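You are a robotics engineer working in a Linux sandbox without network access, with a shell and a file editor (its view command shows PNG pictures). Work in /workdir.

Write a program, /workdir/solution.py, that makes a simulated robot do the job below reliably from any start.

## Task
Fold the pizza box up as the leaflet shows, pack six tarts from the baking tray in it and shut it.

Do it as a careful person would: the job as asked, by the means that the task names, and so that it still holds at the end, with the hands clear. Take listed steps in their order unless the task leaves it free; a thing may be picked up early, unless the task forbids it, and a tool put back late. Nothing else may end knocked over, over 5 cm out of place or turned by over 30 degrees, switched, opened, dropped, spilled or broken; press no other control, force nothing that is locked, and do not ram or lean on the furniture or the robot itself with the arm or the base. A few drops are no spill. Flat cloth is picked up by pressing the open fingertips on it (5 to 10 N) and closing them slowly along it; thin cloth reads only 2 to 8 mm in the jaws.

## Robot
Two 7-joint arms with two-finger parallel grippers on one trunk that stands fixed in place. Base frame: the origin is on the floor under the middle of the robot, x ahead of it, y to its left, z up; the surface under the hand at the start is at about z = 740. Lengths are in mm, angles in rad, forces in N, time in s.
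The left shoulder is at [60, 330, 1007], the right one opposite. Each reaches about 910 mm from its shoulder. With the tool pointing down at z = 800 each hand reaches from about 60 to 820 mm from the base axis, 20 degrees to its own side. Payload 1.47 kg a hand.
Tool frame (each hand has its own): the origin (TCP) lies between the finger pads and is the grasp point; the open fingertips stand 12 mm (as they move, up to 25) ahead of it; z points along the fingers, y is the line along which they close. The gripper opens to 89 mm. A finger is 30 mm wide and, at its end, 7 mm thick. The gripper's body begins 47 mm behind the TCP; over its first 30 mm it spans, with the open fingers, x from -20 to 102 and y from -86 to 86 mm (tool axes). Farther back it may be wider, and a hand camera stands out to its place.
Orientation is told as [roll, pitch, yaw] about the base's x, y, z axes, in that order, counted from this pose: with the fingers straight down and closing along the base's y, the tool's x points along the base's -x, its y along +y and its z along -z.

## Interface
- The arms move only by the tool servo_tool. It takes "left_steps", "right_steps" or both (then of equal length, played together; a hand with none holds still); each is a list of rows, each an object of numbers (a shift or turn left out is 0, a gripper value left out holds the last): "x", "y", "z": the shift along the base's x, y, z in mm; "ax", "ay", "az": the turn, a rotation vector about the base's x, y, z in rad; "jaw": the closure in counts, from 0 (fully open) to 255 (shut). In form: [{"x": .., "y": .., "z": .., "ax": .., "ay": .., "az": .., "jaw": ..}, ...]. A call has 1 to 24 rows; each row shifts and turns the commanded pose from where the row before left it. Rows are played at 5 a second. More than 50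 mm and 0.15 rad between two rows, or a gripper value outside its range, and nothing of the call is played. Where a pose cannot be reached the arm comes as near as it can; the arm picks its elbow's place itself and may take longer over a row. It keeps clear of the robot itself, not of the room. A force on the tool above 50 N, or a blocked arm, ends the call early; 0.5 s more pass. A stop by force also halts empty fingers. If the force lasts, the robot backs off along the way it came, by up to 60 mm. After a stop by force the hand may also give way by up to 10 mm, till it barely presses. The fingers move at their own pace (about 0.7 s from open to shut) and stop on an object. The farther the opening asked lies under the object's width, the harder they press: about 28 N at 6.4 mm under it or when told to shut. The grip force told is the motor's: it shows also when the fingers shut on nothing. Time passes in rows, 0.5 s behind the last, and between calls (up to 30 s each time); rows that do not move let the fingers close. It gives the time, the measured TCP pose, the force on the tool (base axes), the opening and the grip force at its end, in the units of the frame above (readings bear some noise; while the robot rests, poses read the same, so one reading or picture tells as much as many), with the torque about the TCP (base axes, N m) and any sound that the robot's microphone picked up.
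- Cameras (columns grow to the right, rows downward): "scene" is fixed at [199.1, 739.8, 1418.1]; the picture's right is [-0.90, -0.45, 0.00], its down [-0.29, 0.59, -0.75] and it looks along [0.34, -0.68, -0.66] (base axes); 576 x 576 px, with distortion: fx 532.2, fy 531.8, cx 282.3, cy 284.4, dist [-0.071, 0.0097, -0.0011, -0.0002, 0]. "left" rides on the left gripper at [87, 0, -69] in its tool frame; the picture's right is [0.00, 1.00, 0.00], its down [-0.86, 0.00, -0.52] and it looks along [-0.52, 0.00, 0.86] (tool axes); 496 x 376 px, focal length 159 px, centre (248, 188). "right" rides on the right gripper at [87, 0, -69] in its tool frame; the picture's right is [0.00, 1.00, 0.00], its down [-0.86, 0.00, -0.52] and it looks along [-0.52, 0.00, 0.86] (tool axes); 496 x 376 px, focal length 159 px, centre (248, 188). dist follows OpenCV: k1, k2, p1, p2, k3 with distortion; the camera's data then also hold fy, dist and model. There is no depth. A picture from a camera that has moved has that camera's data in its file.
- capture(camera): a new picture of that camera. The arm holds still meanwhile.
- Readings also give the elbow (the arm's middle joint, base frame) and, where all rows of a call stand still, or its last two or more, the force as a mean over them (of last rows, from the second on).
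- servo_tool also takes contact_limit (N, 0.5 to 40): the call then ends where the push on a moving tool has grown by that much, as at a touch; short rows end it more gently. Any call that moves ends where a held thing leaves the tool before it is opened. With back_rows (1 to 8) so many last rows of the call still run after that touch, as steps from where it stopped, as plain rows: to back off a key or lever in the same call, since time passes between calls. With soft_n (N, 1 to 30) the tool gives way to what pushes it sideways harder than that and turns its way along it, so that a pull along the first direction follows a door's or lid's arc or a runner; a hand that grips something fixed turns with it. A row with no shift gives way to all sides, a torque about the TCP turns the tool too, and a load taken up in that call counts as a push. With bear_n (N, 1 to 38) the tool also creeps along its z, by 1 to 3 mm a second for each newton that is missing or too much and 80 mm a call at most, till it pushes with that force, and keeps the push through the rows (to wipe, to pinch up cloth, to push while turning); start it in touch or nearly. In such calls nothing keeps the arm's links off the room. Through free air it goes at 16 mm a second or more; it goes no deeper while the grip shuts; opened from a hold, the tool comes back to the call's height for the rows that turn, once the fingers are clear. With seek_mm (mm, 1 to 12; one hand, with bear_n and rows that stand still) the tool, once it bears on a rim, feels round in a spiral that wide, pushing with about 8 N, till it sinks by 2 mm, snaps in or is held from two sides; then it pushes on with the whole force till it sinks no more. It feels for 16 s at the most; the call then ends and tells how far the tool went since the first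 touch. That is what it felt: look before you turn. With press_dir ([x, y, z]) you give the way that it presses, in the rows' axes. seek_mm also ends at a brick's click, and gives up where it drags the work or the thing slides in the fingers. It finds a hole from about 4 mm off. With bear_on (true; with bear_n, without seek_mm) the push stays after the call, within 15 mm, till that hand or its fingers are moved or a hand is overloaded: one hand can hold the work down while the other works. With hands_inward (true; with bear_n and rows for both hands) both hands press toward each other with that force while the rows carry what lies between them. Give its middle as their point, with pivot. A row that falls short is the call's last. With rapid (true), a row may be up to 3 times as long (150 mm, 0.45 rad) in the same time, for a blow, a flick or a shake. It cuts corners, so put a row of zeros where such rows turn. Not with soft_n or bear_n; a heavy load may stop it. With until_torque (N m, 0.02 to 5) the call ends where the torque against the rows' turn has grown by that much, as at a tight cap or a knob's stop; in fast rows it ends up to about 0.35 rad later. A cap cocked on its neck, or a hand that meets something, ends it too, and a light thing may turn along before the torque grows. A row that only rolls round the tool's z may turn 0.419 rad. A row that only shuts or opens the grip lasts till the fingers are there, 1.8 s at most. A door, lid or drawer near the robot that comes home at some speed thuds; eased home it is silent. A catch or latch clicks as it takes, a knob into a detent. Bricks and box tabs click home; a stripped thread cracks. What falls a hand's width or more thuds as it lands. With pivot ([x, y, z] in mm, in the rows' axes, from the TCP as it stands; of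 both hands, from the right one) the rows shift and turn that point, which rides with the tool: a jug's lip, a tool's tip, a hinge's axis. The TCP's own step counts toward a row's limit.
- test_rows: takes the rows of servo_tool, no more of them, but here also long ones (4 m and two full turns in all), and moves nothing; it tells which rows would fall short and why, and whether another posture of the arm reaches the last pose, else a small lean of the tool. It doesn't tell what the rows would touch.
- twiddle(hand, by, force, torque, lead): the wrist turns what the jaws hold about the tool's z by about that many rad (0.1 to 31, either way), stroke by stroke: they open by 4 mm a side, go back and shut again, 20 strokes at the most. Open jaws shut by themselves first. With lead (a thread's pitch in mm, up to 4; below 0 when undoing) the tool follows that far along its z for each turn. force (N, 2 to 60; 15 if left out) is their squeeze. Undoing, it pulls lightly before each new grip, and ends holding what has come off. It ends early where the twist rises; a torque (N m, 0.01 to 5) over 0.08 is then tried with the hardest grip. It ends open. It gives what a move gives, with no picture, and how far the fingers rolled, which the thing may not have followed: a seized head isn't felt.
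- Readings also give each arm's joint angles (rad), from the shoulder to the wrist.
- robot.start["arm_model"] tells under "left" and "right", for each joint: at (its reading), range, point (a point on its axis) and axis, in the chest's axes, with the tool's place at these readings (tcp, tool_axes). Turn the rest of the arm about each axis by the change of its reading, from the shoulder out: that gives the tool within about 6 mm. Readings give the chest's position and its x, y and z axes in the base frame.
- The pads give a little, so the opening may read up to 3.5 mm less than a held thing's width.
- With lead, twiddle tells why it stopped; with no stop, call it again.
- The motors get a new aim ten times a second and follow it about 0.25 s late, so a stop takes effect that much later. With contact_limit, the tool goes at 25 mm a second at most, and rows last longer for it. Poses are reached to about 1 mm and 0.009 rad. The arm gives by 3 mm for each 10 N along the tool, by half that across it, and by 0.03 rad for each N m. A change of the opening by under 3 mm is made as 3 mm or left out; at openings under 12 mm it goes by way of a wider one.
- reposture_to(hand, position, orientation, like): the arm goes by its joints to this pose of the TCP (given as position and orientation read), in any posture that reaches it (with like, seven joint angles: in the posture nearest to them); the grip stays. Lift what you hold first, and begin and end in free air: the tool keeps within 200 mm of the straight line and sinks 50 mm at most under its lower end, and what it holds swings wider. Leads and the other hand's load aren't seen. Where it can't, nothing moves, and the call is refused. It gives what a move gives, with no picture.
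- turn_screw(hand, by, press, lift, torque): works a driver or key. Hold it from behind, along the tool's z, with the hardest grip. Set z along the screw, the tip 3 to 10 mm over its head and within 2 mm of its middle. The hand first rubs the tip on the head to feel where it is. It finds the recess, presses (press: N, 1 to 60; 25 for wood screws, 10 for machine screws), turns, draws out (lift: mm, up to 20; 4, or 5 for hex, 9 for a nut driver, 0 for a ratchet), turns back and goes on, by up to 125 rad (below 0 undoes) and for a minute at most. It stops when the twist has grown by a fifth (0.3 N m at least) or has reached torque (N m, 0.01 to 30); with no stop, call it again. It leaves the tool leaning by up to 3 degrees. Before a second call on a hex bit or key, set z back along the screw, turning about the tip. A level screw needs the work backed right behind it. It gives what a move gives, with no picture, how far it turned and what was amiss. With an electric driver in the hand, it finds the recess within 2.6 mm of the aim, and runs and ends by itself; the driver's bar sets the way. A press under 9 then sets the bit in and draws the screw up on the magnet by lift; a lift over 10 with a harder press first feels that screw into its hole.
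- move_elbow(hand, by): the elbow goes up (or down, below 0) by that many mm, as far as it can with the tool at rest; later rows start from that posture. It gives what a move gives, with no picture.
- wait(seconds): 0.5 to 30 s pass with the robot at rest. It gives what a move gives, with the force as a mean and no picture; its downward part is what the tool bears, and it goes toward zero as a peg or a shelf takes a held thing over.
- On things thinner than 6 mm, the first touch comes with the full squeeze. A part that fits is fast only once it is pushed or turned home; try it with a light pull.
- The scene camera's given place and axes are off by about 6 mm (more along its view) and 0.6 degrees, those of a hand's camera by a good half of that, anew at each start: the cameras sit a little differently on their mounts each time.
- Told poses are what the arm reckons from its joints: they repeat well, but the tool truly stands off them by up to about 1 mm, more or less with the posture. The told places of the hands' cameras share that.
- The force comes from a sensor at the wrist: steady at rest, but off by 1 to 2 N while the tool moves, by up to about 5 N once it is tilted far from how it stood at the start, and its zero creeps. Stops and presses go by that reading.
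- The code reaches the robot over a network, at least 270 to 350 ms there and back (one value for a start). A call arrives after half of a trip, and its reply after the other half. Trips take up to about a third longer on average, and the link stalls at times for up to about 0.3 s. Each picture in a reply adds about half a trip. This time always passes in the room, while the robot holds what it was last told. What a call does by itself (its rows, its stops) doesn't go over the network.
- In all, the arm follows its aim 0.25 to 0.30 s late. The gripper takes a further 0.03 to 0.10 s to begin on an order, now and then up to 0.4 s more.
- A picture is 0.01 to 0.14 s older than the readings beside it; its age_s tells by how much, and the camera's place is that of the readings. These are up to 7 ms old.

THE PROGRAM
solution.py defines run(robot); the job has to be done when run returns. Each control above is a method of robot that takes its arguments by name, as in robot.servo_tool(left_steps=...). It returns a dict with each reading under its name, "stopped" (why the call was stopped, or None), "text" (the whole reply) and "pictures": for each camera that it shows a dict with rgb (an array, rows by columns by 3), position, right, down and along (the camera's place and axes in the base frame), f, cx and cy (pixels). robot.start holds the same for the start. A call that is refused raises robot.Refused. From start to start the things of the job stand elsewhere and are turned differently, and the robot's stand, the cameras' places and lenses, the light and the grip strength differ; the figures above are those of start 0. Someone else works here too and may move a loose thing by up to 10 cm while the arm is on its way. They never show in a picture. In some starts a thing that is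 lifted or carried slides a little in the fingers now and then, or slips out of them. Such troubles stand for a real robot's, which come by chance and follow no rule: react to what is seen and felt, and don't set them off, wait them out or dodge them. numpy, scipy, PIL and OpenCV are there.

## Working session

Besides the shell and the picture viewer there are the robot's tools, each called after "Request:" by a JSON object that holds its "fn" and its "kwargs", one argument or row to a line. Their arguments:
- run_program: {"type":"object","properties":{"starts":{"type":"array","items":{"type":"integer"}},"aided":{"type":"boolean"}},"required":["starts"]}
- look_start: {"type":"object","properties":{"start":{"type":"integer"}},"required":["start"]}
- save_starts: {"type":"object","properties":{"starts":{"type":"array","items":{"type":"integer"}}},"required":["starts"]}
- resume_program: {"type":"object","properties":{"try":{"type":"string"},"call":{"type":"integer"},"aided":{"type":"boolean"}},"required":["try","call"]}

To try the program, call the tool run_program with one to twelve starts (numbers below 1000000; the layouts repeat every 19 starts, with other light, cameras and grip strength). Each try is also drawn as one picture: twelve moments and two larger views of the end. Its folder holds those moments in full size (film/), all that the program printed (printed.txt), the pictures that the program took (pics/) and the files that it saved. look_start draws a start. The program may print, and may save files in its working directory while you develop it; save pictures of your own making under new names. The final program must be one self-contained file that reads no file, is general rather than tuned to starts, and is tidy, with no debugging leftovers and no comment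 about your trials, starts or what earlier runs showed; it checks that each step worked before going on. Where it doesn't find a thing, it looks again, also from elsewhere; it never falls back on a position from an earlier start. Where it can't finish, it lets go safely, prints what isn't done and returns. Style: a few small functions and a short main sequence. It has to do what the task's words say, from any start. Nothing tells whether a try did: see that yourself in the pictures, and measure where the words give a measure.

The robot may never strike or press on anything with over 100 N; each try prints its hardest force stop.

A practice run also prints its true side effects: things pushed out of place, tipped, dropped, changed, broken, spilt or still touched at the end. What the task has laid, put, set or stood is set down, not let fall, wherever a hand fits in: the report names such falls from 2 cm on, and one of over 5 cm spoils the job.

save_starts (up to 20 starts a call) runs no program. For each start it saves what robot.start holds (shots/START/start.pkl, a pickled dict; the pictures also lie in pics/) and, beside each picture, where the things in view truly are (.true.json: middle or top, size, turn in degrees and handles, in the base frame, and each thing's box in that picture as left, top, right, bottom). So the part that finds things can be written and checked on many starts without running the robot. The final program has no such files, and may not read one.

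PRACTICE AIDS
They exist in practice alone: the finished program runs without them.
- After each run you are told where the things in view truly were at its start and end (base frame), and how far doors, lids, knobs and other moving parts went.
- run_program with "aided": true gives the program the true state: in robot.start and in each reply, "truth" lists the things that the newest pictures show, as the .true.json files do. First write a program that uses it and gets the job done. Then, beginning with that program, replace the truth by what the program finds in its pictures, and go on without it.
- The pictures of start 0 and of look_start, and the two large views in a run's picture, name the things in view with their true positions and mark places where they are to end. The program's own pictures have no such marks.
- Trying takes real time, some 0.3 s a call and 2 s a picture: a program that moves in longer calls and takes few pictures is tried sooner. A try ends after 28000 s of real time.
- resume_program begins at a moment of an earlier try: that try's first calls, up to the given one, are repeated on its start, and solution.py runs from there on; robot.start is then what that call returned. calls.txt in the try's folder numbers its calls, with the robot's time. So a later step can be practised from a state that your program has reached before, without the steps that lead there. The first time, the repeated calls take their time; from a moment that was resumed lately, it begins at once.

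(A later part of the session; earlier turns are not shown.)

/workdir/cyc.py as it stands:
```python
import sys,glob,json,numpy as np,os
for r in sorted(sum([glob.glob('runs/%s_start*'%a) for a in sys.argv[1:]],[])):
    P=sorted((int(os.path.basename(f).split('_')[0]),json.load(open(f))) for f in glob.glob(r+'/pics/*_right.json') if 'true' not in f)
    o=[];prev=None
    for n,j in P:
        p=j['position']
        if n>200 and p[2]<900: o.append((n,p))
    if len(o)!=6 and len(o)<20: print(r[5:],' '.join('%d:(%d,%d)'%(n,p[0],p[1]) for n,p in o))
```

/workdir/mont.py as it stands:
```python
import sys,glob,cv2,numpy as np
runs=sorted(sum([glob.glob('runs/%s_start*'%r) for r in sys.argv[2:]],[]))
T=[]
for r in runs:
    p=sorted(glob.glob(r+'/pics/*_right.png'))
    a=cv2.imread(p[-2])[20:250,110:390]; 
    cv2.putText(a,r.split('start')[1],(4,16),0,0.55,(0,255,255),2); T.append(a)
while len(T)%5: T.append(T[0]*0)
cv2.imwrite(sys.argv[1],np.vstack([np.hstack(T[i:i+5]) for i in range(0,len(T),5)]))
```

Request:
{"fn": "run_program", "kwargs": {
  "starts": [240050,240051,240052,240053,240054,240055,240056]
}}

```text
start 240050: the program ran to its end; ended at 1158 s after 500 calls; force stops 0; side effects: none; picture: runs/144_start240050/film.png
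truly, at the start (base frame, mm): pizza box middle [428.0, 122.0, 741.0], turned 25.0 degrees; tart middle [534.0, -142.0, 754.0], turned 80.0 degrees; pizza box inside top [428.0, 123.0, 743.0], turned 25.0 degrees; tart middle [601.0, -238.0, 754.0], turned -109.0 degrees; tart middle [699.0, -172.0, 754.0], turned -52.0 degrees; tart middle [616.0, -157.0, 754.0], turned -166.0 degrees; tart middle [684.0, -253.0, 754.0], turned 5.0 degrees; tart middle [519.0, -223.0, 754.0], turned 137.0 degrees; rinse arm middle [605.0, -410.0, 762.0], turned 0.0 degrees; baking tray middle [609.0, -198.0, 744.0], turned 80.0 degrees; wash arm middle [605.0, -485.0, 764.0], turned 0.0 degrees; pizza box right side middle [536.0, 172.0, 741.0], turned to 0.0 degrees (shut 90.0, open 0.0); wash nozzle middle [495.0, -565.0, 764.0], turned -90.0 degrees; pizza box back wall middle [376.0, 234.0, 741.0], turned to -0.0 degrees (shut 90.0, open 0.0); pizza box left side middle [320.0, 71.0, 741.0], turned to 0.0 degrees (shut 90.0, open 0.0); pizza box front wall middle [481.0, 9.0, 741.0], turned to -0.0 degrees (shut 90.0, open 0.0)
truly, at the end (base frame, mm): pizza box middle [437.0, 37.0, 741.0], turned 0.0 degrees; tart middle [494.0, 87.0, 753.0], turned 136.0 degrees; pizza box inside top [437.0, 39.0, 743.0], turned 0.0 degrees; tart middle [382.0, 89.0, 753.0], turned 81.0 degrees; pizza box wall top middle [436.0, -61.0, 786.0], turned to 91.6 degrees (shut 90.0, open 0.0); pizza box front wall middle [436.0, -65.0, 764.0], turned to 89.4 degrees (shut 90.0, open 0.0); pizza box inner wall middle [436.0, -58.0, 764.0], turned to 87.5 degrees (shut 90.0, open 0.0); pizza box lid flap middle [436.0, -53.0, 762.0], turned to 85.0 degrees (shut 90.0, open 0.0); pizza box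 lid middle [437.0, 44.0, 783.0], turned to 94.6 degrees (shut 90.0, open 0.0); pizza box left lid wing middle [345.0, 42.0, 765.0], turned to 90.6 degrees (shut 90.0, open 0.0); pizza box left side middle [340.0, 38.0, 764.0], turned to 89.8 degrees (shut 90.0, open 0.0); pizza box right lid wing middle [528.0, 41.0, 765.0], turned to 91.7 degrees (shut 90.0, open 0.0); pizza box right side middle [533.0, 36.0, 764.0], turned to 90.0 degrees (shut 90.0, open 0.0); pizza box left back ear middle [366.0, 136.0, 764.0], turned to 89.4 degrees (shut 90.0, open 0.0); pizza box back wall middle [437.0, 140.0, 764.0], turned to 87.3 degrees (shut 90.0, open 0.0); pizza box right back ear middle [508.0, 135.0, 764.0], turned to 89.4 degrees (shut 90.0, open 0.0)
truly, parts that move: pizza box right side turns from 90 (shut) to 0 (open) degrees: 0 at the start, -0.1 to 158.9 on the way, 90 at the end; pizza box back wall turns from 90 (shut) to 0 (open) degrees: -0 at the start, -2.4 to 90.5 on the way, 87.3 at the end; pizza box left side turns from 90 (shut) to 0 (open) degrees: 0 at the start, 0 to 152.1 on the way, 89.8 at the end; pizza box front wall turns from 90 (shut) to 0 (open) degrees: -0 at the start, -0 to 90.7 on the way, 89.4 at the end; pizza box right lid wing turns from 90 (shut) to 0 (open) degrees: 0 at the start, -0.2 to 161.2 on the way, 91.7 at the end; pizza box lid flap turns from 90 (shut) to 0 (open) degrees: 0 at the start, -1.7 to 114.4 on the way, 85 at the end; pizza box lid turns from 90 (shut) to 0 (open) degrees: 0 at the start, -1.4 to 94.6 on the way, 94.6 at the end; pizza box left front ear turns from 90 (shut) to 0 (open) degrees: -0 at the start, -50.6 to 151 on the way, 89.6 at the end
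The box is folded, packed with six tarts and shut.

start 240051: the program ran to its end; ended at 1106 s after 480 calls; force stops 0; side effects: none; picture: runs/144_start240051/film.png
truly, at the start (base frame, mm): pizza box middle [607.0, 254.0, 741.0], turned 11.0 degrees; tart middle [660.0, -113.0, 754.0], turned -98.0 degrees; pizza box inside top [606.0, 256.0, 743.0], turned 11.0 degrees; tart middle [744.0, -111.0, 754.0], turned 16.0 degrees; tart middle [658.0, -30.0, 754.0], turned -155.0 degrees; tart middle [574.0, -31.0, 754.0], turned 91.0 degrees; tart middle [576.0, -114.0, 754.0], turned 148.0 degrees; tart middle [742.0, -28.0, 754.0], turned -41.0 degrees; pizza box back wall middle [583.0, 376.0, 741.0], turned to -0.0 degrees (shut 90.0, open 0.0); pizza box left back ear middle [466.0, 352.0, 741.0], turned to 0.0 degrees (shut 90.0, open 0.0); pizza box left side middle [490.0, 231.0, 741.0], turned to 0.0 degrees (shut 90.0, open 0.0); pizza box lid middle [560.0, 493.0, 741.0], turned to 0.0 degrees (shut 90.0, open 0.0); pizza box right back ear middle [700.0, 398.0, 741.0], turned to 0.0 degrees (shut 90.0, open 0.0); pizza box left lid wing middle [452.0, 474.0, 741.0], turned to 0.0 degrees (shut 90.0, open 0.0); pizza box right side middle [724.0, 277.0, 741.0], turned to 0.0 degrees (shut 90.0, open 0.0); baking tray middle [659.0, -71.0, 744.0], turned 91.0 degrees
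truly, at the end (base frame, mm): pizza box middle [437.0, 154.0, 741.0], turned 0.0 degrees; pizza box inside top [437.0, 156.0, 743.0], turned 0.0 degrees; tart middle [440.0, 184.0, 753.0], turned -153.0 degrees; pizza box wall top middle [437.0, 56.0, 786.0], turned to 91.8 degrees (shut 90.0, open 0.0); pizza box front wall middle [437.0, 53.0, 764.0], turned to 89.4 degrees (shut 90.0, open 0.0); pizza box inner wall middle [437.0, 60.0, 764.0], turned to 87.3 degrees (shut 90.0, open 0.0); pizza box lid flap middle [437.0, 64.0, 762.0], turned to 85.2 degrees (shut 90.0, open 0.0); pizza box lid middle [438.0, 162.0, 783.0], turned to 94.5 degrees (shut 90.0, open 0.0); pizza box right front ear middle [505.0, 56.0, 764.0], turned to 89.6 degrees (shut 90.0, open 0.0); pizza box left lid wing middle [346.0, 160.0, 766.0], turned to 92.7 degrees (shut 90.0, open 0.0); pizza box left side middle [341.0, 155.0, 764.0], turned to 89.9 degrees (shut 90.0, open 0.0); pizza box right lid wing middle [528.0, 158.0, 766.0], turned to 94.5 degrees (shut 90.0, open 0.0); pizza box right side middle [534.0, 154.0, 764.0], turned to 90.0 degrees (shut 90.0, open 0.0); pizza box left back ear middle [367.0, 254.0, 764.0], turned to 89.4 degrees (shut 90.0, open 0.0); pizza box back wall middle [438.0, 257.0, 764.0], turned to 87.3 degrees (shut 90.0, open 0.0); pizza box right back ear middle [509.0, 252.0, 764.0], turned to 89.4 degrees (shut 90.0, open 0.0)
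truly, parts that move: pizza box back wall turns from 90 (shut) to 0 (open) degrees: -0 at the start, -2.4 to 90.5 on the way, 87.3 at the end; pizza box left back ear turns from 90 (shut) to 0 (open) degrees: 0 at the start, -51.3 to 152.2 on the way, 89.4 at the end; pizza box left side turns from 90 (shut) to 0 (open) degrees: 0 at the start, 0 to 152.3 on the way, 89.9 at the end; pizza box lid turns from 90 (shut) to 0 (open) degrees: 0 at the start, -1.4 to 94.5 on the way, 94.5 at the end; pizza box right back ear turns from 90 (shut) to 0 (open) degrees: 0 at the start, -72.6 to 152.9 on the way, 89.4 at the end; pizza box left lid wing turns from 90 (shut) to 0 (open) degrees: 0 at the start, -0.5 to 157 on the way, 92.7 at the end; pizza box right side turns from 90 (shut) to 0 (open) degrees: 0 at the start, 0 to 158.8 on the way, 90 at the end; pizza box lid flap turns from 90 (shut) to 0 (open) degrees: 0 at the start, -1.8 to 113.9 on the way, 85.2 at the end
The box is folded, packed with six tarts and shut.

start 240052: the program ran to its end; ended at 1213 s after 520 calls; force stops 0; side effects: none; picture: runs/144_start240052/film.png
truly, at the start (base frame, mm): pizza box middle [474.0, 272.0, 742.0], turned 39.0 degrees; tart middle [678.0, 34.0, 754.0], turned -37.0 degrees; pizza box inside top [473.0, 273.0, 743.0], turned 39.0 degrees; tart middle [511.0, 20.0, 754.0], turned 95.0 degrees; tart middle [602.0, -55.0, 754.0], turned -94.0 degrees; tart middle [518.0, -63.0, 754.0], turned 152.0 degrees; tart middle [595.0, 27.0, 754.0], turned -151.0 degrees; tart middle [686.0, -48.0, 754.0], turned 20.0 degrees; pizza box left side middle [381.0, 196.0, 742.0], turned to 0.0 degrees (shut 90.0, open 0.0); pizza box left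 front ear middle [462.0, 99.0, 742.0], turned to 0.0 degrees (shut 90.0, open 0.0); pizza box front wall middle [552.0, 176.0, 741.0], turned to -0.0 degrees (shut 90.0, open 0.0); pizza box wall top middle [569.0, 156.0, 741.0], turned to -0.0 degrees (shut 90.0, open 0.0); pizza box left back ear middle [303.0, 292.0, 742.0], turned to 0.0 degrees (shut 90.0, open 0.0); pizza box inner wall middle [585.0, 136.0, 741.0], turned to 0.0 degrees (shut 90.0, open 0.0); pizza box back wall middle [395.0, 368.0, 741.0], turned to -0.0 degrees (shut 90.0, open 0.0); rinse arm middle [605.0, -210.0, 762.0], turned 0.0 degrees
truly, at the end (base frame, mm): pizza box middle [436.0, 219.0, 741.0], turned -1.0 degrees; pizza box inside top [436.0, 220.0, 743.0], turned -1.0 degrees; tart middle [381.0, 268.0, 753.0], turned 153.0 degrees; tart middle [381.0, 194.0, 753.0], turned -37.0 degrees; pizza box wall top middle [435.0, 120.0, 786.0], turned to 92.0 degrees (shut 90.0, open 0.0); pizza box front wall middle [435.0, 117.0, 764.0], turned to 89.4 degrees (shut 90.0, open 0.0); pizza box inner wall middle [435.0, 124.0, 764.0], turned to 87.1 degrees (shut 90.0, open 0.0); pizza box lid flap middle [436.0, 128.0, 762.0], turned to 85.1 degrees (shut 90.0, open 0.0); pizza box lid middle [436.0, 226.0, 783.0], turned to 94.6 degrees (shut 90.0, open 0.0); pizza box left lid wing middle [345.0, 224.0, 766.0], turned to 90.9 degrees (shut 90.0, open 0.0); pizza box left side middle [340.0, 220.0, 764.0], turned to 89.8 degrees (shut 90.0, open 0.0); pizza box right lid wing middle [528.0, 222.0, 766.0], turned to 90.8 degrees (shut 90.0, open 0.0); pizza box right side middle [533.0, 218.0, 764.0], turned to 90.0 degrees (shut 90.0, open 0.0); pizza box left back ear middle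 [366.0, 318.0, 764.0], turned to 89.4 degrees (shut 90.0, open 0.0); pizza box back wall middle [437.0, 321.0, 764.0], turned to 87.3 degrees (shut 90.0, open 0.0); pizza box right back ear middle [508.0, 316.0, 764.0], turned to 89.4 degrees (shut 90.0, open 0.0)
truly, parts that move: pizza box left side turns from 90 (shut) to 0 (open) degrees: 0 at the start, 0 to 151.8 on the way, 89.8 at the end; pizza box left front ear turns from 90 (shut) to 0 (open) degrees: 0 at the start, -49.4 to 149.7 on the way, 89.6 at the end; pizza box front wall turns from 90 (shut) to 0 (open) degrees: -0 at the start, -0 to 90.7 on the way, 89.4 at the end; pizza box wall top turns from 90 (shut) to 0 (open) degrees: -0 at the start, -0 to 98.5 on the way, 92 at the end; pizza box left back ear turns from 90 (shut) to 0 (open) degrees: 0 at the start, -49.4 to 149.9 on the way, 89.4 at the end; pizza box inner wall turns from 90 (shut) to 0 (open) degrees: 0 at the start, 0 to 109.5 on the way, 87.1 at the end; pizza box back wall turns from 90 (shut) to 0 (open) degrees: -0 at the start, -2.4 to 90.5 on the way, 87.3 at the end; pizza box right lid wing turns from 90 (shut) to 0 (open) degrees: 0 at the start, -0.2 to 161.2 on the way, 90.8 at the end
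The box is folded, packed with six tarts and shut.

start 240053: the program ran to its end; ended at 1070 s after 473 calls; force stops 0; side effects: none; picture: runs/144_start240053/film.png
truly, at the start (base frame, mm): pizza box middle [576.0, 196.0, 741.0], turned -3.0 degrees; tart middle [712.0, -80.0, 754.0], turned -157.0 degrees; pizza box inside top [576.0, 198.0, 743.0], turned -3.0 degrees; tart middle [628.0, -79.0, 754.0], turned 89.0 degrees; tart middle [796.0, -81.0, 754.0], turned -43.0 degrees; tart middle [711.0, -163.0, 754.0], turned -100.0 degrees; tart middle [795.0, -164.0, 754.0], turned 14.0 degrees; tart middle [627.0, -162.0, 754.0], turned 146.0 degrees; pizza box left side middle [457.0, 203.0, 741.0], turned to 0.0 degrees (shut 90.0, open 0.0); pizza box left front ear middle [449.0, 77.0, 741.0], turned to -0.0 degrees (shut 90.0, open 0.0); pizza box left back ear middle [465.0, 327.0, 741.0], turned to 0.0 degrees (shut 90.0, open 0.0); pizza box inner wall middle [565.0, 21.0, 741.0], turned to 0.0 degrees (shut 90.0, open 0.0); pizza box front wall middle [568.0, 72.0, 741.0], turned to -0.0 degrees (shut 90.0, open 0.0); pizza box wall top middle [567.0, 46.0, 741.0], turned to 0.0 degrees (shut 90.0, open 0.0); pizza box back wall middle [583.0, 320.0, 741.0], turned to -0.0 degrees (shut 90.0, open 0.0); baking tray middle [711.0, -121.0, 744.0], turned 89.0 degrees
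truly, at the end (base frame, mm): pizza box middle [437.0, 103.0, 741.0], turned 0.0 degrees; pizza box inside top [437.0, 104.0, 743.0], turned 0.0 degrees; pizza box wall top middle [436.0, 4.0, 786.0], turned to 92.4 degrees (shut 90.0, open 0.0); pizza box front wall middle [436.0, 1.0, 764.0], turned to 89.4 degrees (shut 90.0, open 0.0); pizza box inner wall middle [436.0, 8.0, 764.0], turned to 86.7 degrees (shut 90.0, open 0.0); pizza box lid flap middle [436.0, 12.0, 762.0], turned to 85.0 degrees (shut 90.0, open 0.0); pizza box lid middle [437.0, 110.0, 783.0], turned to 94.6 degrees (shut 90.0, open 0.0); pizza box left lid wing middle [345.0, 107.0, 765.0], turned to 92.0 degrees (shut 90.0, open 0.0); pizza box left side middle [340.0, 103.0, 764.0], turned to 90.1 degrees (shut 90.0, open 0.0); pizza box right lid wing middle [528.0, 107.0, 765.0], turned to 91.5 degrees (shut 90.0, open 0.0); pizza box right side middle [533.0, 103.0, 764.0], turned to 90.2 degrees (shut 90.0, open 0.0); pizza box left back ear middle [366.0, 201.0, 764.0], turned to 89.4 degrees (shut 90.0, open 0.0); pizza box back wall middle [437.0, 205.0, 764.0], turned to 87.3 degrees (shut 90.0, open 0.0); pizza box right back ear middle [508.0, 201.0, 764.0], turned to 89.4 degrees (shut 90.0, open 0.0); baking tray middle [712.0, -121.0, 744.0], turned 89.0 degrees
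truly, parts that move: pizza box left side turns from 90 (shut) to 0 (open) degrees: 0 at the start, 0 to 153.7 on the way, 90.1 at the end; pizza box left front ear turns from 90 (shut) to 0 (open) degrees: -0 at the start, -56.2 to 153.3 on the way, 89.6 at the end; pizza box left back ear turns from 90 (shut) to 0 (open) degrees: 0 at the start, -56.1 to 149.3 on the way, 89.4 at the end; pizza box inner wall turns from 90 (shut) to 0 (open) degrees: 0 at the start, 0 to 108.9 on the way, 86.7 at the end; pizza box front wall turns from 90 (shut) to 0 (open) degrees: -0 at the start, -0 to 90.7 on the way, 89.4 at the end; pizza box wall top turns from 90 (shut) to 0 (open) degrees: 0 at the start, 0 to 98.4 on the way, 92.4 at the end; pizza box back wall turns from 90 (shut) to 0 (open) degrees: -0 at the start, -2.4 to 90.5 on the way, 87.3 at the end; pizza box left lid wing turns from 90 (shut) to 0 (open) degrees: 0 at the start, -0.8 to 157.7 on the way, 92 at the end
The box is folded, packed with six tarts and shut.

start 240054: the program ran to its end; ended at 1130 s after 498 calls; force stops 1, the hardest at 50 N; side effects: none; picture: runs/144_start240054/film.png
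truly, at the start (base frame, mm): pizza box middle [637.0, 188.0, 741.0], turned -27.0 degrees; tart middle [541.0, -202.0, 754.0], turned 144.0 degrees; pizza box inside top [638.0, 190.0, 743.0], turned -27.0 degrees; tart middle [624.0, -206.0, 754.0], turned -102.0 degrees; tart middle [708.0, -210.0, 754.0], turned 12.0 degrees; tart middle [545.0, -119.0, 754.0], turned 87.0 degrees; tart middle [628.0, -123.0, 754.0], turned -159.0 degrees; tart middle [712.0, -127.0, 754.0], turned -45.0 degrees; pizza box left front ear middle [474.0, 129.0, 741.0], turned to -0.0 degrees (shut 90.0, open 0.0); pizza box inner wall middle [557.0, 32.0, 741.0], turned to 0.0 degrees (shut 90.0, open 0.0); pizza box wall top middle [569.0, 54.0, 741.0], turned to 0.0 degrees (shut 90.0, open 0.0); pizza box front wall middle [581.0, 77.0, 741.0], turned to -0.0 degrees (shut 90.0, open 0.0); pizza box left side middle [531.0, 242.0, 741.0], turned to 0.0 degrees (shut 90.0, open 0.0); baking tray middle [626.0, -164.0, 744.0], turned 87.0 degrees; rinse arm middle [655.0, -360.0, 762.0], turned 0.0 degrees; pizza box right front ear middle [685.0, 21.0, 741.0], turned to -0.0 degrees (shut 90.0, open 0.0)
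truly, at the end (base frame, mm): pizza box middle [436.0, 60.0, 741.0], turned 0.0 degrees; tart middle [495.0, 107.0, 753.0], turned 144.0 degrees; pizza box inside top [436.0, 62.0, 743.0], turned 0.0 degrees; pizza box wall top middle [436.0, -39.0, 786.0], turned to 91.9 degrees (shut 90.0, open 0.0); pizza box front wall middle [436.0, -42.0, 764.0], turned to 89.4 degrees (shut 90.0, open 0.0); pizza box inner wall middle [436.0, -35.0, 764.0], turned to 87.2 degrees (shut 90.0, open 0.0); pizza box lid flap middle [436.0, -30.0, 762.0], turned to 85.0 degrees (shut 90.0, open 0.0); pizza box lid middle [436.0, 67.0, 783.0], turned to 94.6 degrees (shut 90.0, open 0.0); pizza box left lid wing middle [344.0, 65.0, 766.0], turned to 89.1 degrees (shut 90.0, open 0.0); pizza box left side middle [340.0, 60.0, 764.0], turned to 90.0 degrees (shut 90.0, open 0.0); pizza box right lid wing middle [528.0, 64.0, 766.0], turned to 91.5 degrees (shut 90.0, open 0.0); pizza box right side middle [533.0, 60.0, 764.0], turned to 90.1 degrees (shut 90.0, open 0.0); pizza box left back ear middle [366.0, 159.0, 764.0], turned to 89.4 degrees (shut 90.0, open 0.0); pizza box back wall middle [437.0, 163.0, 764.0], turned to 87.3 degrees (shut 90.0, open 0.0); pizza box right back ear middle [508.0, 158.0, 764.0], turned to 89.4 degrees (shut 90.0, open 0.0); baking tray middle [626.0, -164.0, 744.0], turned 87.0 degrees
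truly, parts that move: pizza box left front ear turns from 90 (shut) to 0 (open) degrees: -0 at the start, -57.7 to 151.4 on the way, 89.6 at the end; pizza box inner wall turns from 90 (shut) to 0 (open) degrees: 0 at the start, 0 to 109.6 on the way, 87.2 at the end; pizza box wall top turns from 90 (shut) to 0 (open) degrees: 0 at the start, 0 to 98.5 on the way, 91.9 at the end; pizza box front wall turns from 90 (shut) to 0 (open) degrees: -0 at the start, -0 to 90.7 on the way, 89.4 at the end; pizza box left side turns from 90 (shut) to 0 (open) degrees: 0 at the start, -0.1 to 154.2 on the way, 90 at the end; pizza box right front ear turns from 90 (shut) to 0 (open) degrees: -0 at the start, -73.1 to 151.9 on the way, 89.6 at the end; pizza box left lid wing turns from 90 (shut) to 0 (open) degrees: 0 at the start, -0.9 to 156.1 on the way, 89.1 at the end; pizza box left back ear turns from 90 (shut) to 0 (open) degrees: 0 at the start, -57.7 to 148.7 on the way, 89.4 at the end
Letting go: a move was stopped: stopped in row 5 (left hand): the force on the tool passed its limit at 50 N (the readings are from after the stop); the commanded pose is now the measured one
The box is folded, packed with six tarts and shut.

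start 240055: the program ran to its end; ended at 1068 s after 469 calls; force stops 0; side effects: none; picture: runs/144_start240055/film.png
truly, at the start (base frame, mm): pizza box middle [586.0, 153.0, 741.0], turned 3.0 degrees; tart middle [707.0, -206.0, 754.0], turned 12.0 degrees; pizza box inside top [586.0, 155.0, 743.0], turned 3.0 degrees; tart middle [628.0, -118.0, 754.0], turned -159.0 degrees; tart middle [711.0, -123.0, 754.0], turned -45.0 degrees; tart middle [623.0, -201.0, 754.0], turned -102.0 degrees; tart middle [539.0, -196.0, 754.0], turned 144.0 degrees; tart middle [544.0, -113.0, 754.0], turned 87.0 degrees; pizza box left side middle [467.0, 147.0, 741.0], turned to 0.0 degrees (shut 90.0, open 0.0); pizza box left back ear middle [461.0, 271.0, 741.0], turned to 0.0 degrees (shut 90.0, open 0.0); pizza box left front ear middle [473.0, 21.0, 741.0], turned to -0.0 degrees (shut 90.0, open 0.0); pizza box back wall middle [580.0, 277.0, 741.0], turned to -0.0 degrees (shut 90.0, open 0.0); pizza box front wall middle [592.0, 29.0, 741.0], turned to -0.0 degrees (shut 90.0, open 0.0); pizza box wall top middle [593.0, 3.0, 741.0], turned to 0.0 degrees (shut 90.0, open 0.0); pizza box inner wall middle [594.0, -22.0, 741.0], turned to 0.0 degrees (shut 90.0, open 0.0); pizza box right side middle [705.0, 159.0, 741.0], turned to 0.0 degrees (shut 90.0, open 0.0)
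truly, at the end (base frame, mm): pizza box middle [437.0, 71.0, 741.0], turned 0.0 degrees; tart middle [494.0, 120.0, 753.0], turned 143.0 degrees; pizza box inside top [437.0, 72.0, 743.0], turned 0.0 degrees; pizza box wall top middle [437.0, -28.0, 786.0], turned to 91.8 degrees (shut 90.0, open 0.0); pizza box front wall middle [437.0, -31.0, 764.0], turned to 89.4 degrees (shut 90.0, open 0.0); pizza box inner wall middle [437.0, -24.0, 764.0], turned to 87.3 degrees (shut 90.0, open 0.0); pizza box lid flap middle [437.0, -19.0, 762.0], turned to 85.1 degrees (shut 90.0, open 0.0); pizza box lid middle [437.0, 78.0, 783.0], turned to 94.5 degrees (shut 90.0, open 0.0); pizza box left lid wing middle [346.0, 76.0, 766.0], turned to 93.4 degrees (shut 90.0, open 0.0); pizza box left side middle [341.0, 71.0, 764.0], turned to 90.0 degrees (shut 90.0, open 0.0); pizza box right lid wing middle [528.0, 75.0, 766.0], turned to 94.3 degrees (shut 90.0, open 0.0); pizza box right side middle [534.0, 70.0, 764.0], turned to 90.1 degrees (shut 90.0, open 0.0); pizza box left back ear middle [367.0, 169.0, 764.0], turned to 89.4 degrees (shut 90.0, open 0.0); pizza box back wall middle [438.0, 173.0, 764.0], turned to 87.3 degrees (shut 90.0, open 0.0); pizza box right back ear middle [509.0, 169.0, 764.0], turned to 89.4 degrees (shut 90.0, open 0.0); baking tray middle [625.0, -161.0, 744.0], turned 86.0 degrees
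truly, parts that move: pizza box left side turns from 90 (shut) to 0 (open) degrees: 0 at the start, 0 to 152.3 on the way, 90 at the end; pizza box left back ear turns from 90 (shut) to 0 (open) degrees: 0 at the start, -51.3 to 148.9 on the way, 89.4 at the end; pizza box left front ear turns from 90 (shut) to 0 (open) degrees: -0 at the start, -51.3 to 151.5 on the way, 89.6 at the end; pizza box back wall turns from 90 (shut) to 0 (open) degrees: -0 at the start, -2.4 to 90.5 on the way, 87.3 at the end; pizza box front wall turns from 90 (shut) to 0 (open) degrees: -0 at the start, -0 to 90.8 on the way, 89.4 at the end; pizza box wall top turns from 90 (shut) to 0 (open) degrees: 0 at the start, 0 to 98.5 on the way, 91.8 at the end; pizza box inner wall turns from 90 (shut) to 0 (open) degrees: 0 at the start, 0 to 109 on the way, 87.3 at the end; pizza box right side turns from 90 (shut) to 0 (open) degrees: 0 at the start, 0 to 158.9 on the way, 90.1 at the end
The box is folded, packed with six tarts and shut.

start 240056: the program ran to its end; ended at 1137 s after 494 calls; force stops 0; side effects: none; picture: runs/144_start240056/film.png
truly, at the start (base frame, mm): pizza box middle [570.0, 161.0, 741.0], turned 29.0 degrees; tart middle [729.0, -85.0, 754.0], turned -30.0 degrees; pizza box inside top [569.0, 163.0, 743.0], turned 29.0 degrees; tart middle [747.0, -166.0, 754.0], turned 27.0 degrees; tart middle [665.0, -184.0, 754.0], turned -87.0 degrees; tart middle [565.0, -121.0, 754.0], turned 102.0 degrees; tart middle [647.0, -103.0, 754.0], turned -144.0 degrees; tart middle [583.0, -202.0, 754.0], turned 159.0 degrees; pizza box left side middle [465.0, 104.0, 741.0], turned to 0.0 degrees (shut 90.0, open 0.0); pizza box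 left back ear middle [406.0, 213.0, 741.0], turned to 0.0 degrees (shut 90.0, open 0.0); pizza box back wall middle [510.0, 271.0, 741.0], turned to -0.0 degrees (shut 90.0, open 0.0); pizza box left front ear middle [526.0, -7.0, 741.0], turned to -0.0 degrees (shut 90.0, open 0.0); pizza box left lid wing middle [356.0, 325.0, 741.0], turned to 0.0 degrees (shut 90.0, open 0.0); pizza box front wall middle [629.0, 52.0, 741.0], turned to -0.0 degrees (shut 90.0, open 0.0); pizza box lid middle [453.0, 375.0, 741.0], turned to 0.0 degrees (shut 90.0, open 0.0); pizza box wall top middle [641.0, 29.0, 741.0], turned to 0.0 degrees (shut 90.0, open 0.0)
truly, at the end (base frame, mm): pizza box middle [437.0, 97.0, 741.0], turned 0.0 degrees; pizza box inside top [437.0, 99.0, 743.0], turned 0.0 degrees; pizza box wall top middle [437.0, -1.0, 786.0], turned to 92.1 degrees (shut 90.0, open 0.0); pizza box front wall middle [437.0, -5.0, 764.0], turned to 89.4 degrees (shut 90.0, open 0.0); pizza box inner wall middle [437.0, 2.0, 764.0], turned to 87.0 degrees (shut 90.0, open 0.0); pizza box lid flap middle [437.0, 7.0, 762.0], turned to 85.1 degrees (shut 90.0, open 0.0); pizza box lid middle [437.0, 104.0, 783.0], turned to 94.6 degrees (shut 90.0, open 0.0); pizza box right front ear middle [505.0, -1.0, 764.0], turned to 89.6 degrees (shut 90.0, open 0.0); pizza box left lid wing middle [345.0, 102.0, 766.0], turned to 89.6 degrees (shut 90.0, open 0.0); pizza box left side middle [341.0, 97.0, 764.0], turned to 90.3 degrees (shut 90.0, open 0.0); pizza box right lid wing middle [529.0, 102.0, 766.0], turned to 92.0 degrees (shut 90.0, open 0.0); pizza box right side middle [534.0, 97.0, 764.0], turned to 90.2 degrees (shut 90.0, open 0.0); pizza box left back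 ear middle [367.0, 196.0, 764.0], turned to 89.4 degrees (shut 90.0, open 0.0); pizza box back wall middle [438.0, 200.0, 764.0], turned to 87.3 degrees (shut 90.0, open 0.0); pizza box right back ear middle [509.0, 195.0, 764.0], turned to 89.4 degrees (shut 90.0, open 0.0); baking tray middle [656.0, -143.0, 744.0], turned 102.0 degrees
truly, parts that move: pizza box left side turns from 90 (shut) to 0 (open) degrees: 0 at the start, 0 to 152.4 on the way, 90.3 at the end; pizza box left back ear turns from 90 (shut) to 0 (open) degrees: 0 at the start, -51.5 to 148.5 on the way, 89.4 at the end; pizza box back wall turns from 90 (shut) to 0 (open) degrees: -0 at the start, -2.5 to 90.5 on the way, 87.3 at the end; pizza box left front ear turns from 90 (shut) to 0 (open) degrees: -0 at the start, -51.5 to 151.1 on the way, 89.6 at the end; pizza box left lid wing turns from 90 (shut) to 0 (open) degrees: 0 at the start, -0.9 to 156.6 on the way, 89.6 at the end; pizza box front wall turns from 90 (shut) to 0 (open) degrees: -0 at the start, -0 to 90.7 on the way, 89.4 at the end; pizza box lid turns from 90 (shut) to 0 (open) degrees: 0 at the start, -1.5 to 94.6 on the way, 94.6 at the end; pizza box wall top turns from 90 (shut) to 0 (open) degrees: 0 at the start, 0 to 98.5 on the way, 92.1 at the end
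The box is folded, packed with six tarts and shut.
```

```bash
cd /workdir && python3 mont.py m144.png 144; python3 cyc.py 144; awk '{if($4=="reposture_to"&&p=="reposture_to")print "double at",$1; p=$4}' runs/144_start240054/calls.txt; grep -n "wait" runs/144_start240054/calls.txt | head -24 | cut -d: -f2 | tr '\n' ';'; ls runs/144_start240054/pics | grep png | tr '\n' ' '
```

```text
144_start240053 370:(714,-161) 394:(716,-78) 418:(798,-164) 441:(787,-81) 488:(855,-166)
double at 3
double at 72
96 228.3 s wait;114 280.5 s wait;123 306.9 s wait;132 332.2 s wait;150 380.6 s wait;167 422.6 s wait;183 465.4 s wait;233 571.0 s wait;247 613.8 s wait;262 660.7 s wait;275 699.8 s wait;283 724.5 s wait;309 778.7 s wait;322 811.6 s wait;347 854.6 s wait;348 856.0 s wait;349 857.3 s wait;350 858.6 s wait;369 891.4 s wait;370 892.7 s wait;371 894.0 s wait;372 895.4 s wait;393 929.5 s wait;394 930.8 s wait;000_left.png 000_right.png 000_scene.png 001_left.png 007_right.png 009_right.png 013_left.png 021_left.png 029_left.png 041_left.png 049_left.png 057_left.png 059_left.png 061_right.png 063_left.png 064_right.png 067_left.png 068_right.png 072_right.png 081_left.png 083_left.png 099_right.png 107_left.png 109_left.png 129_left.png 131_left.png 150_left.png 152_left.png 160_left.png 162_left.png 171_left.png 175_left.png 183_right.png 191_right.png 193_right.png 200_right.png 202_right.png 210_right.png 212_right.png 252_right.png 259_left.png 281_left.png 286_left.png 298_left.png 302_left.png 314_left.png 318_left.png 327_left.png 335_left.png 341_left.png 363_left.png 367_left.png 378_left.png 385_right.png 386_right.png 388_right.png 390_right.png 392_right.png 394_right.png 409_right.png 410_right.png 412_right.png 414_right.png 416_right.png 418_right.png 433_right.png 434_right.png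 436_right.png 438_right.png 440_right.png 442_right.png 456_right.png 457_right.png 459_right.png 461_right.png 463_right.png 465_right.png 480_right.png 481_right.png 483_right.png 485_right.png 487_right.png 489_right.png 504_right.png 505_right.png 507_right.png 509_right.png 511_right.png 513_right.png 527_right.png 528_right.png 530_right.png 555_right.png 
```

View /workdir/m144.png

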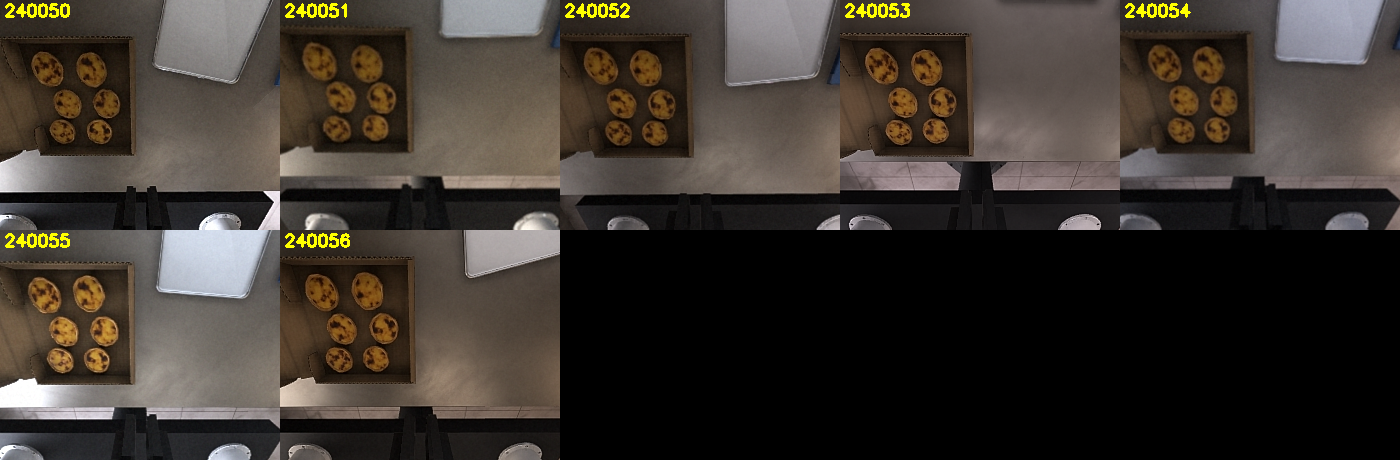

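```bash
cd /workdir && cmp solution.py clean_v6.py && cat src/*.py | cmp - solution.py && wc solution.py && ls runs | tail -10 && cat runs/144_start240054/printed.txt | head -40
```

```text
 1512  8449 67357 solution.py
143_start240032
143_start240040
143_start3008
144_start240050
144_start240051
144_start240052
144_start240053
144_start240054
144_start240055
144_start240056
Letting go: a move was stopped: stopped in row 5 (left hand): the force on the tool passed its limit at 50 N (the readings are from after the stop); the commanded pose is now the measured one
The box is folded, packed with six tarts and shut.
```

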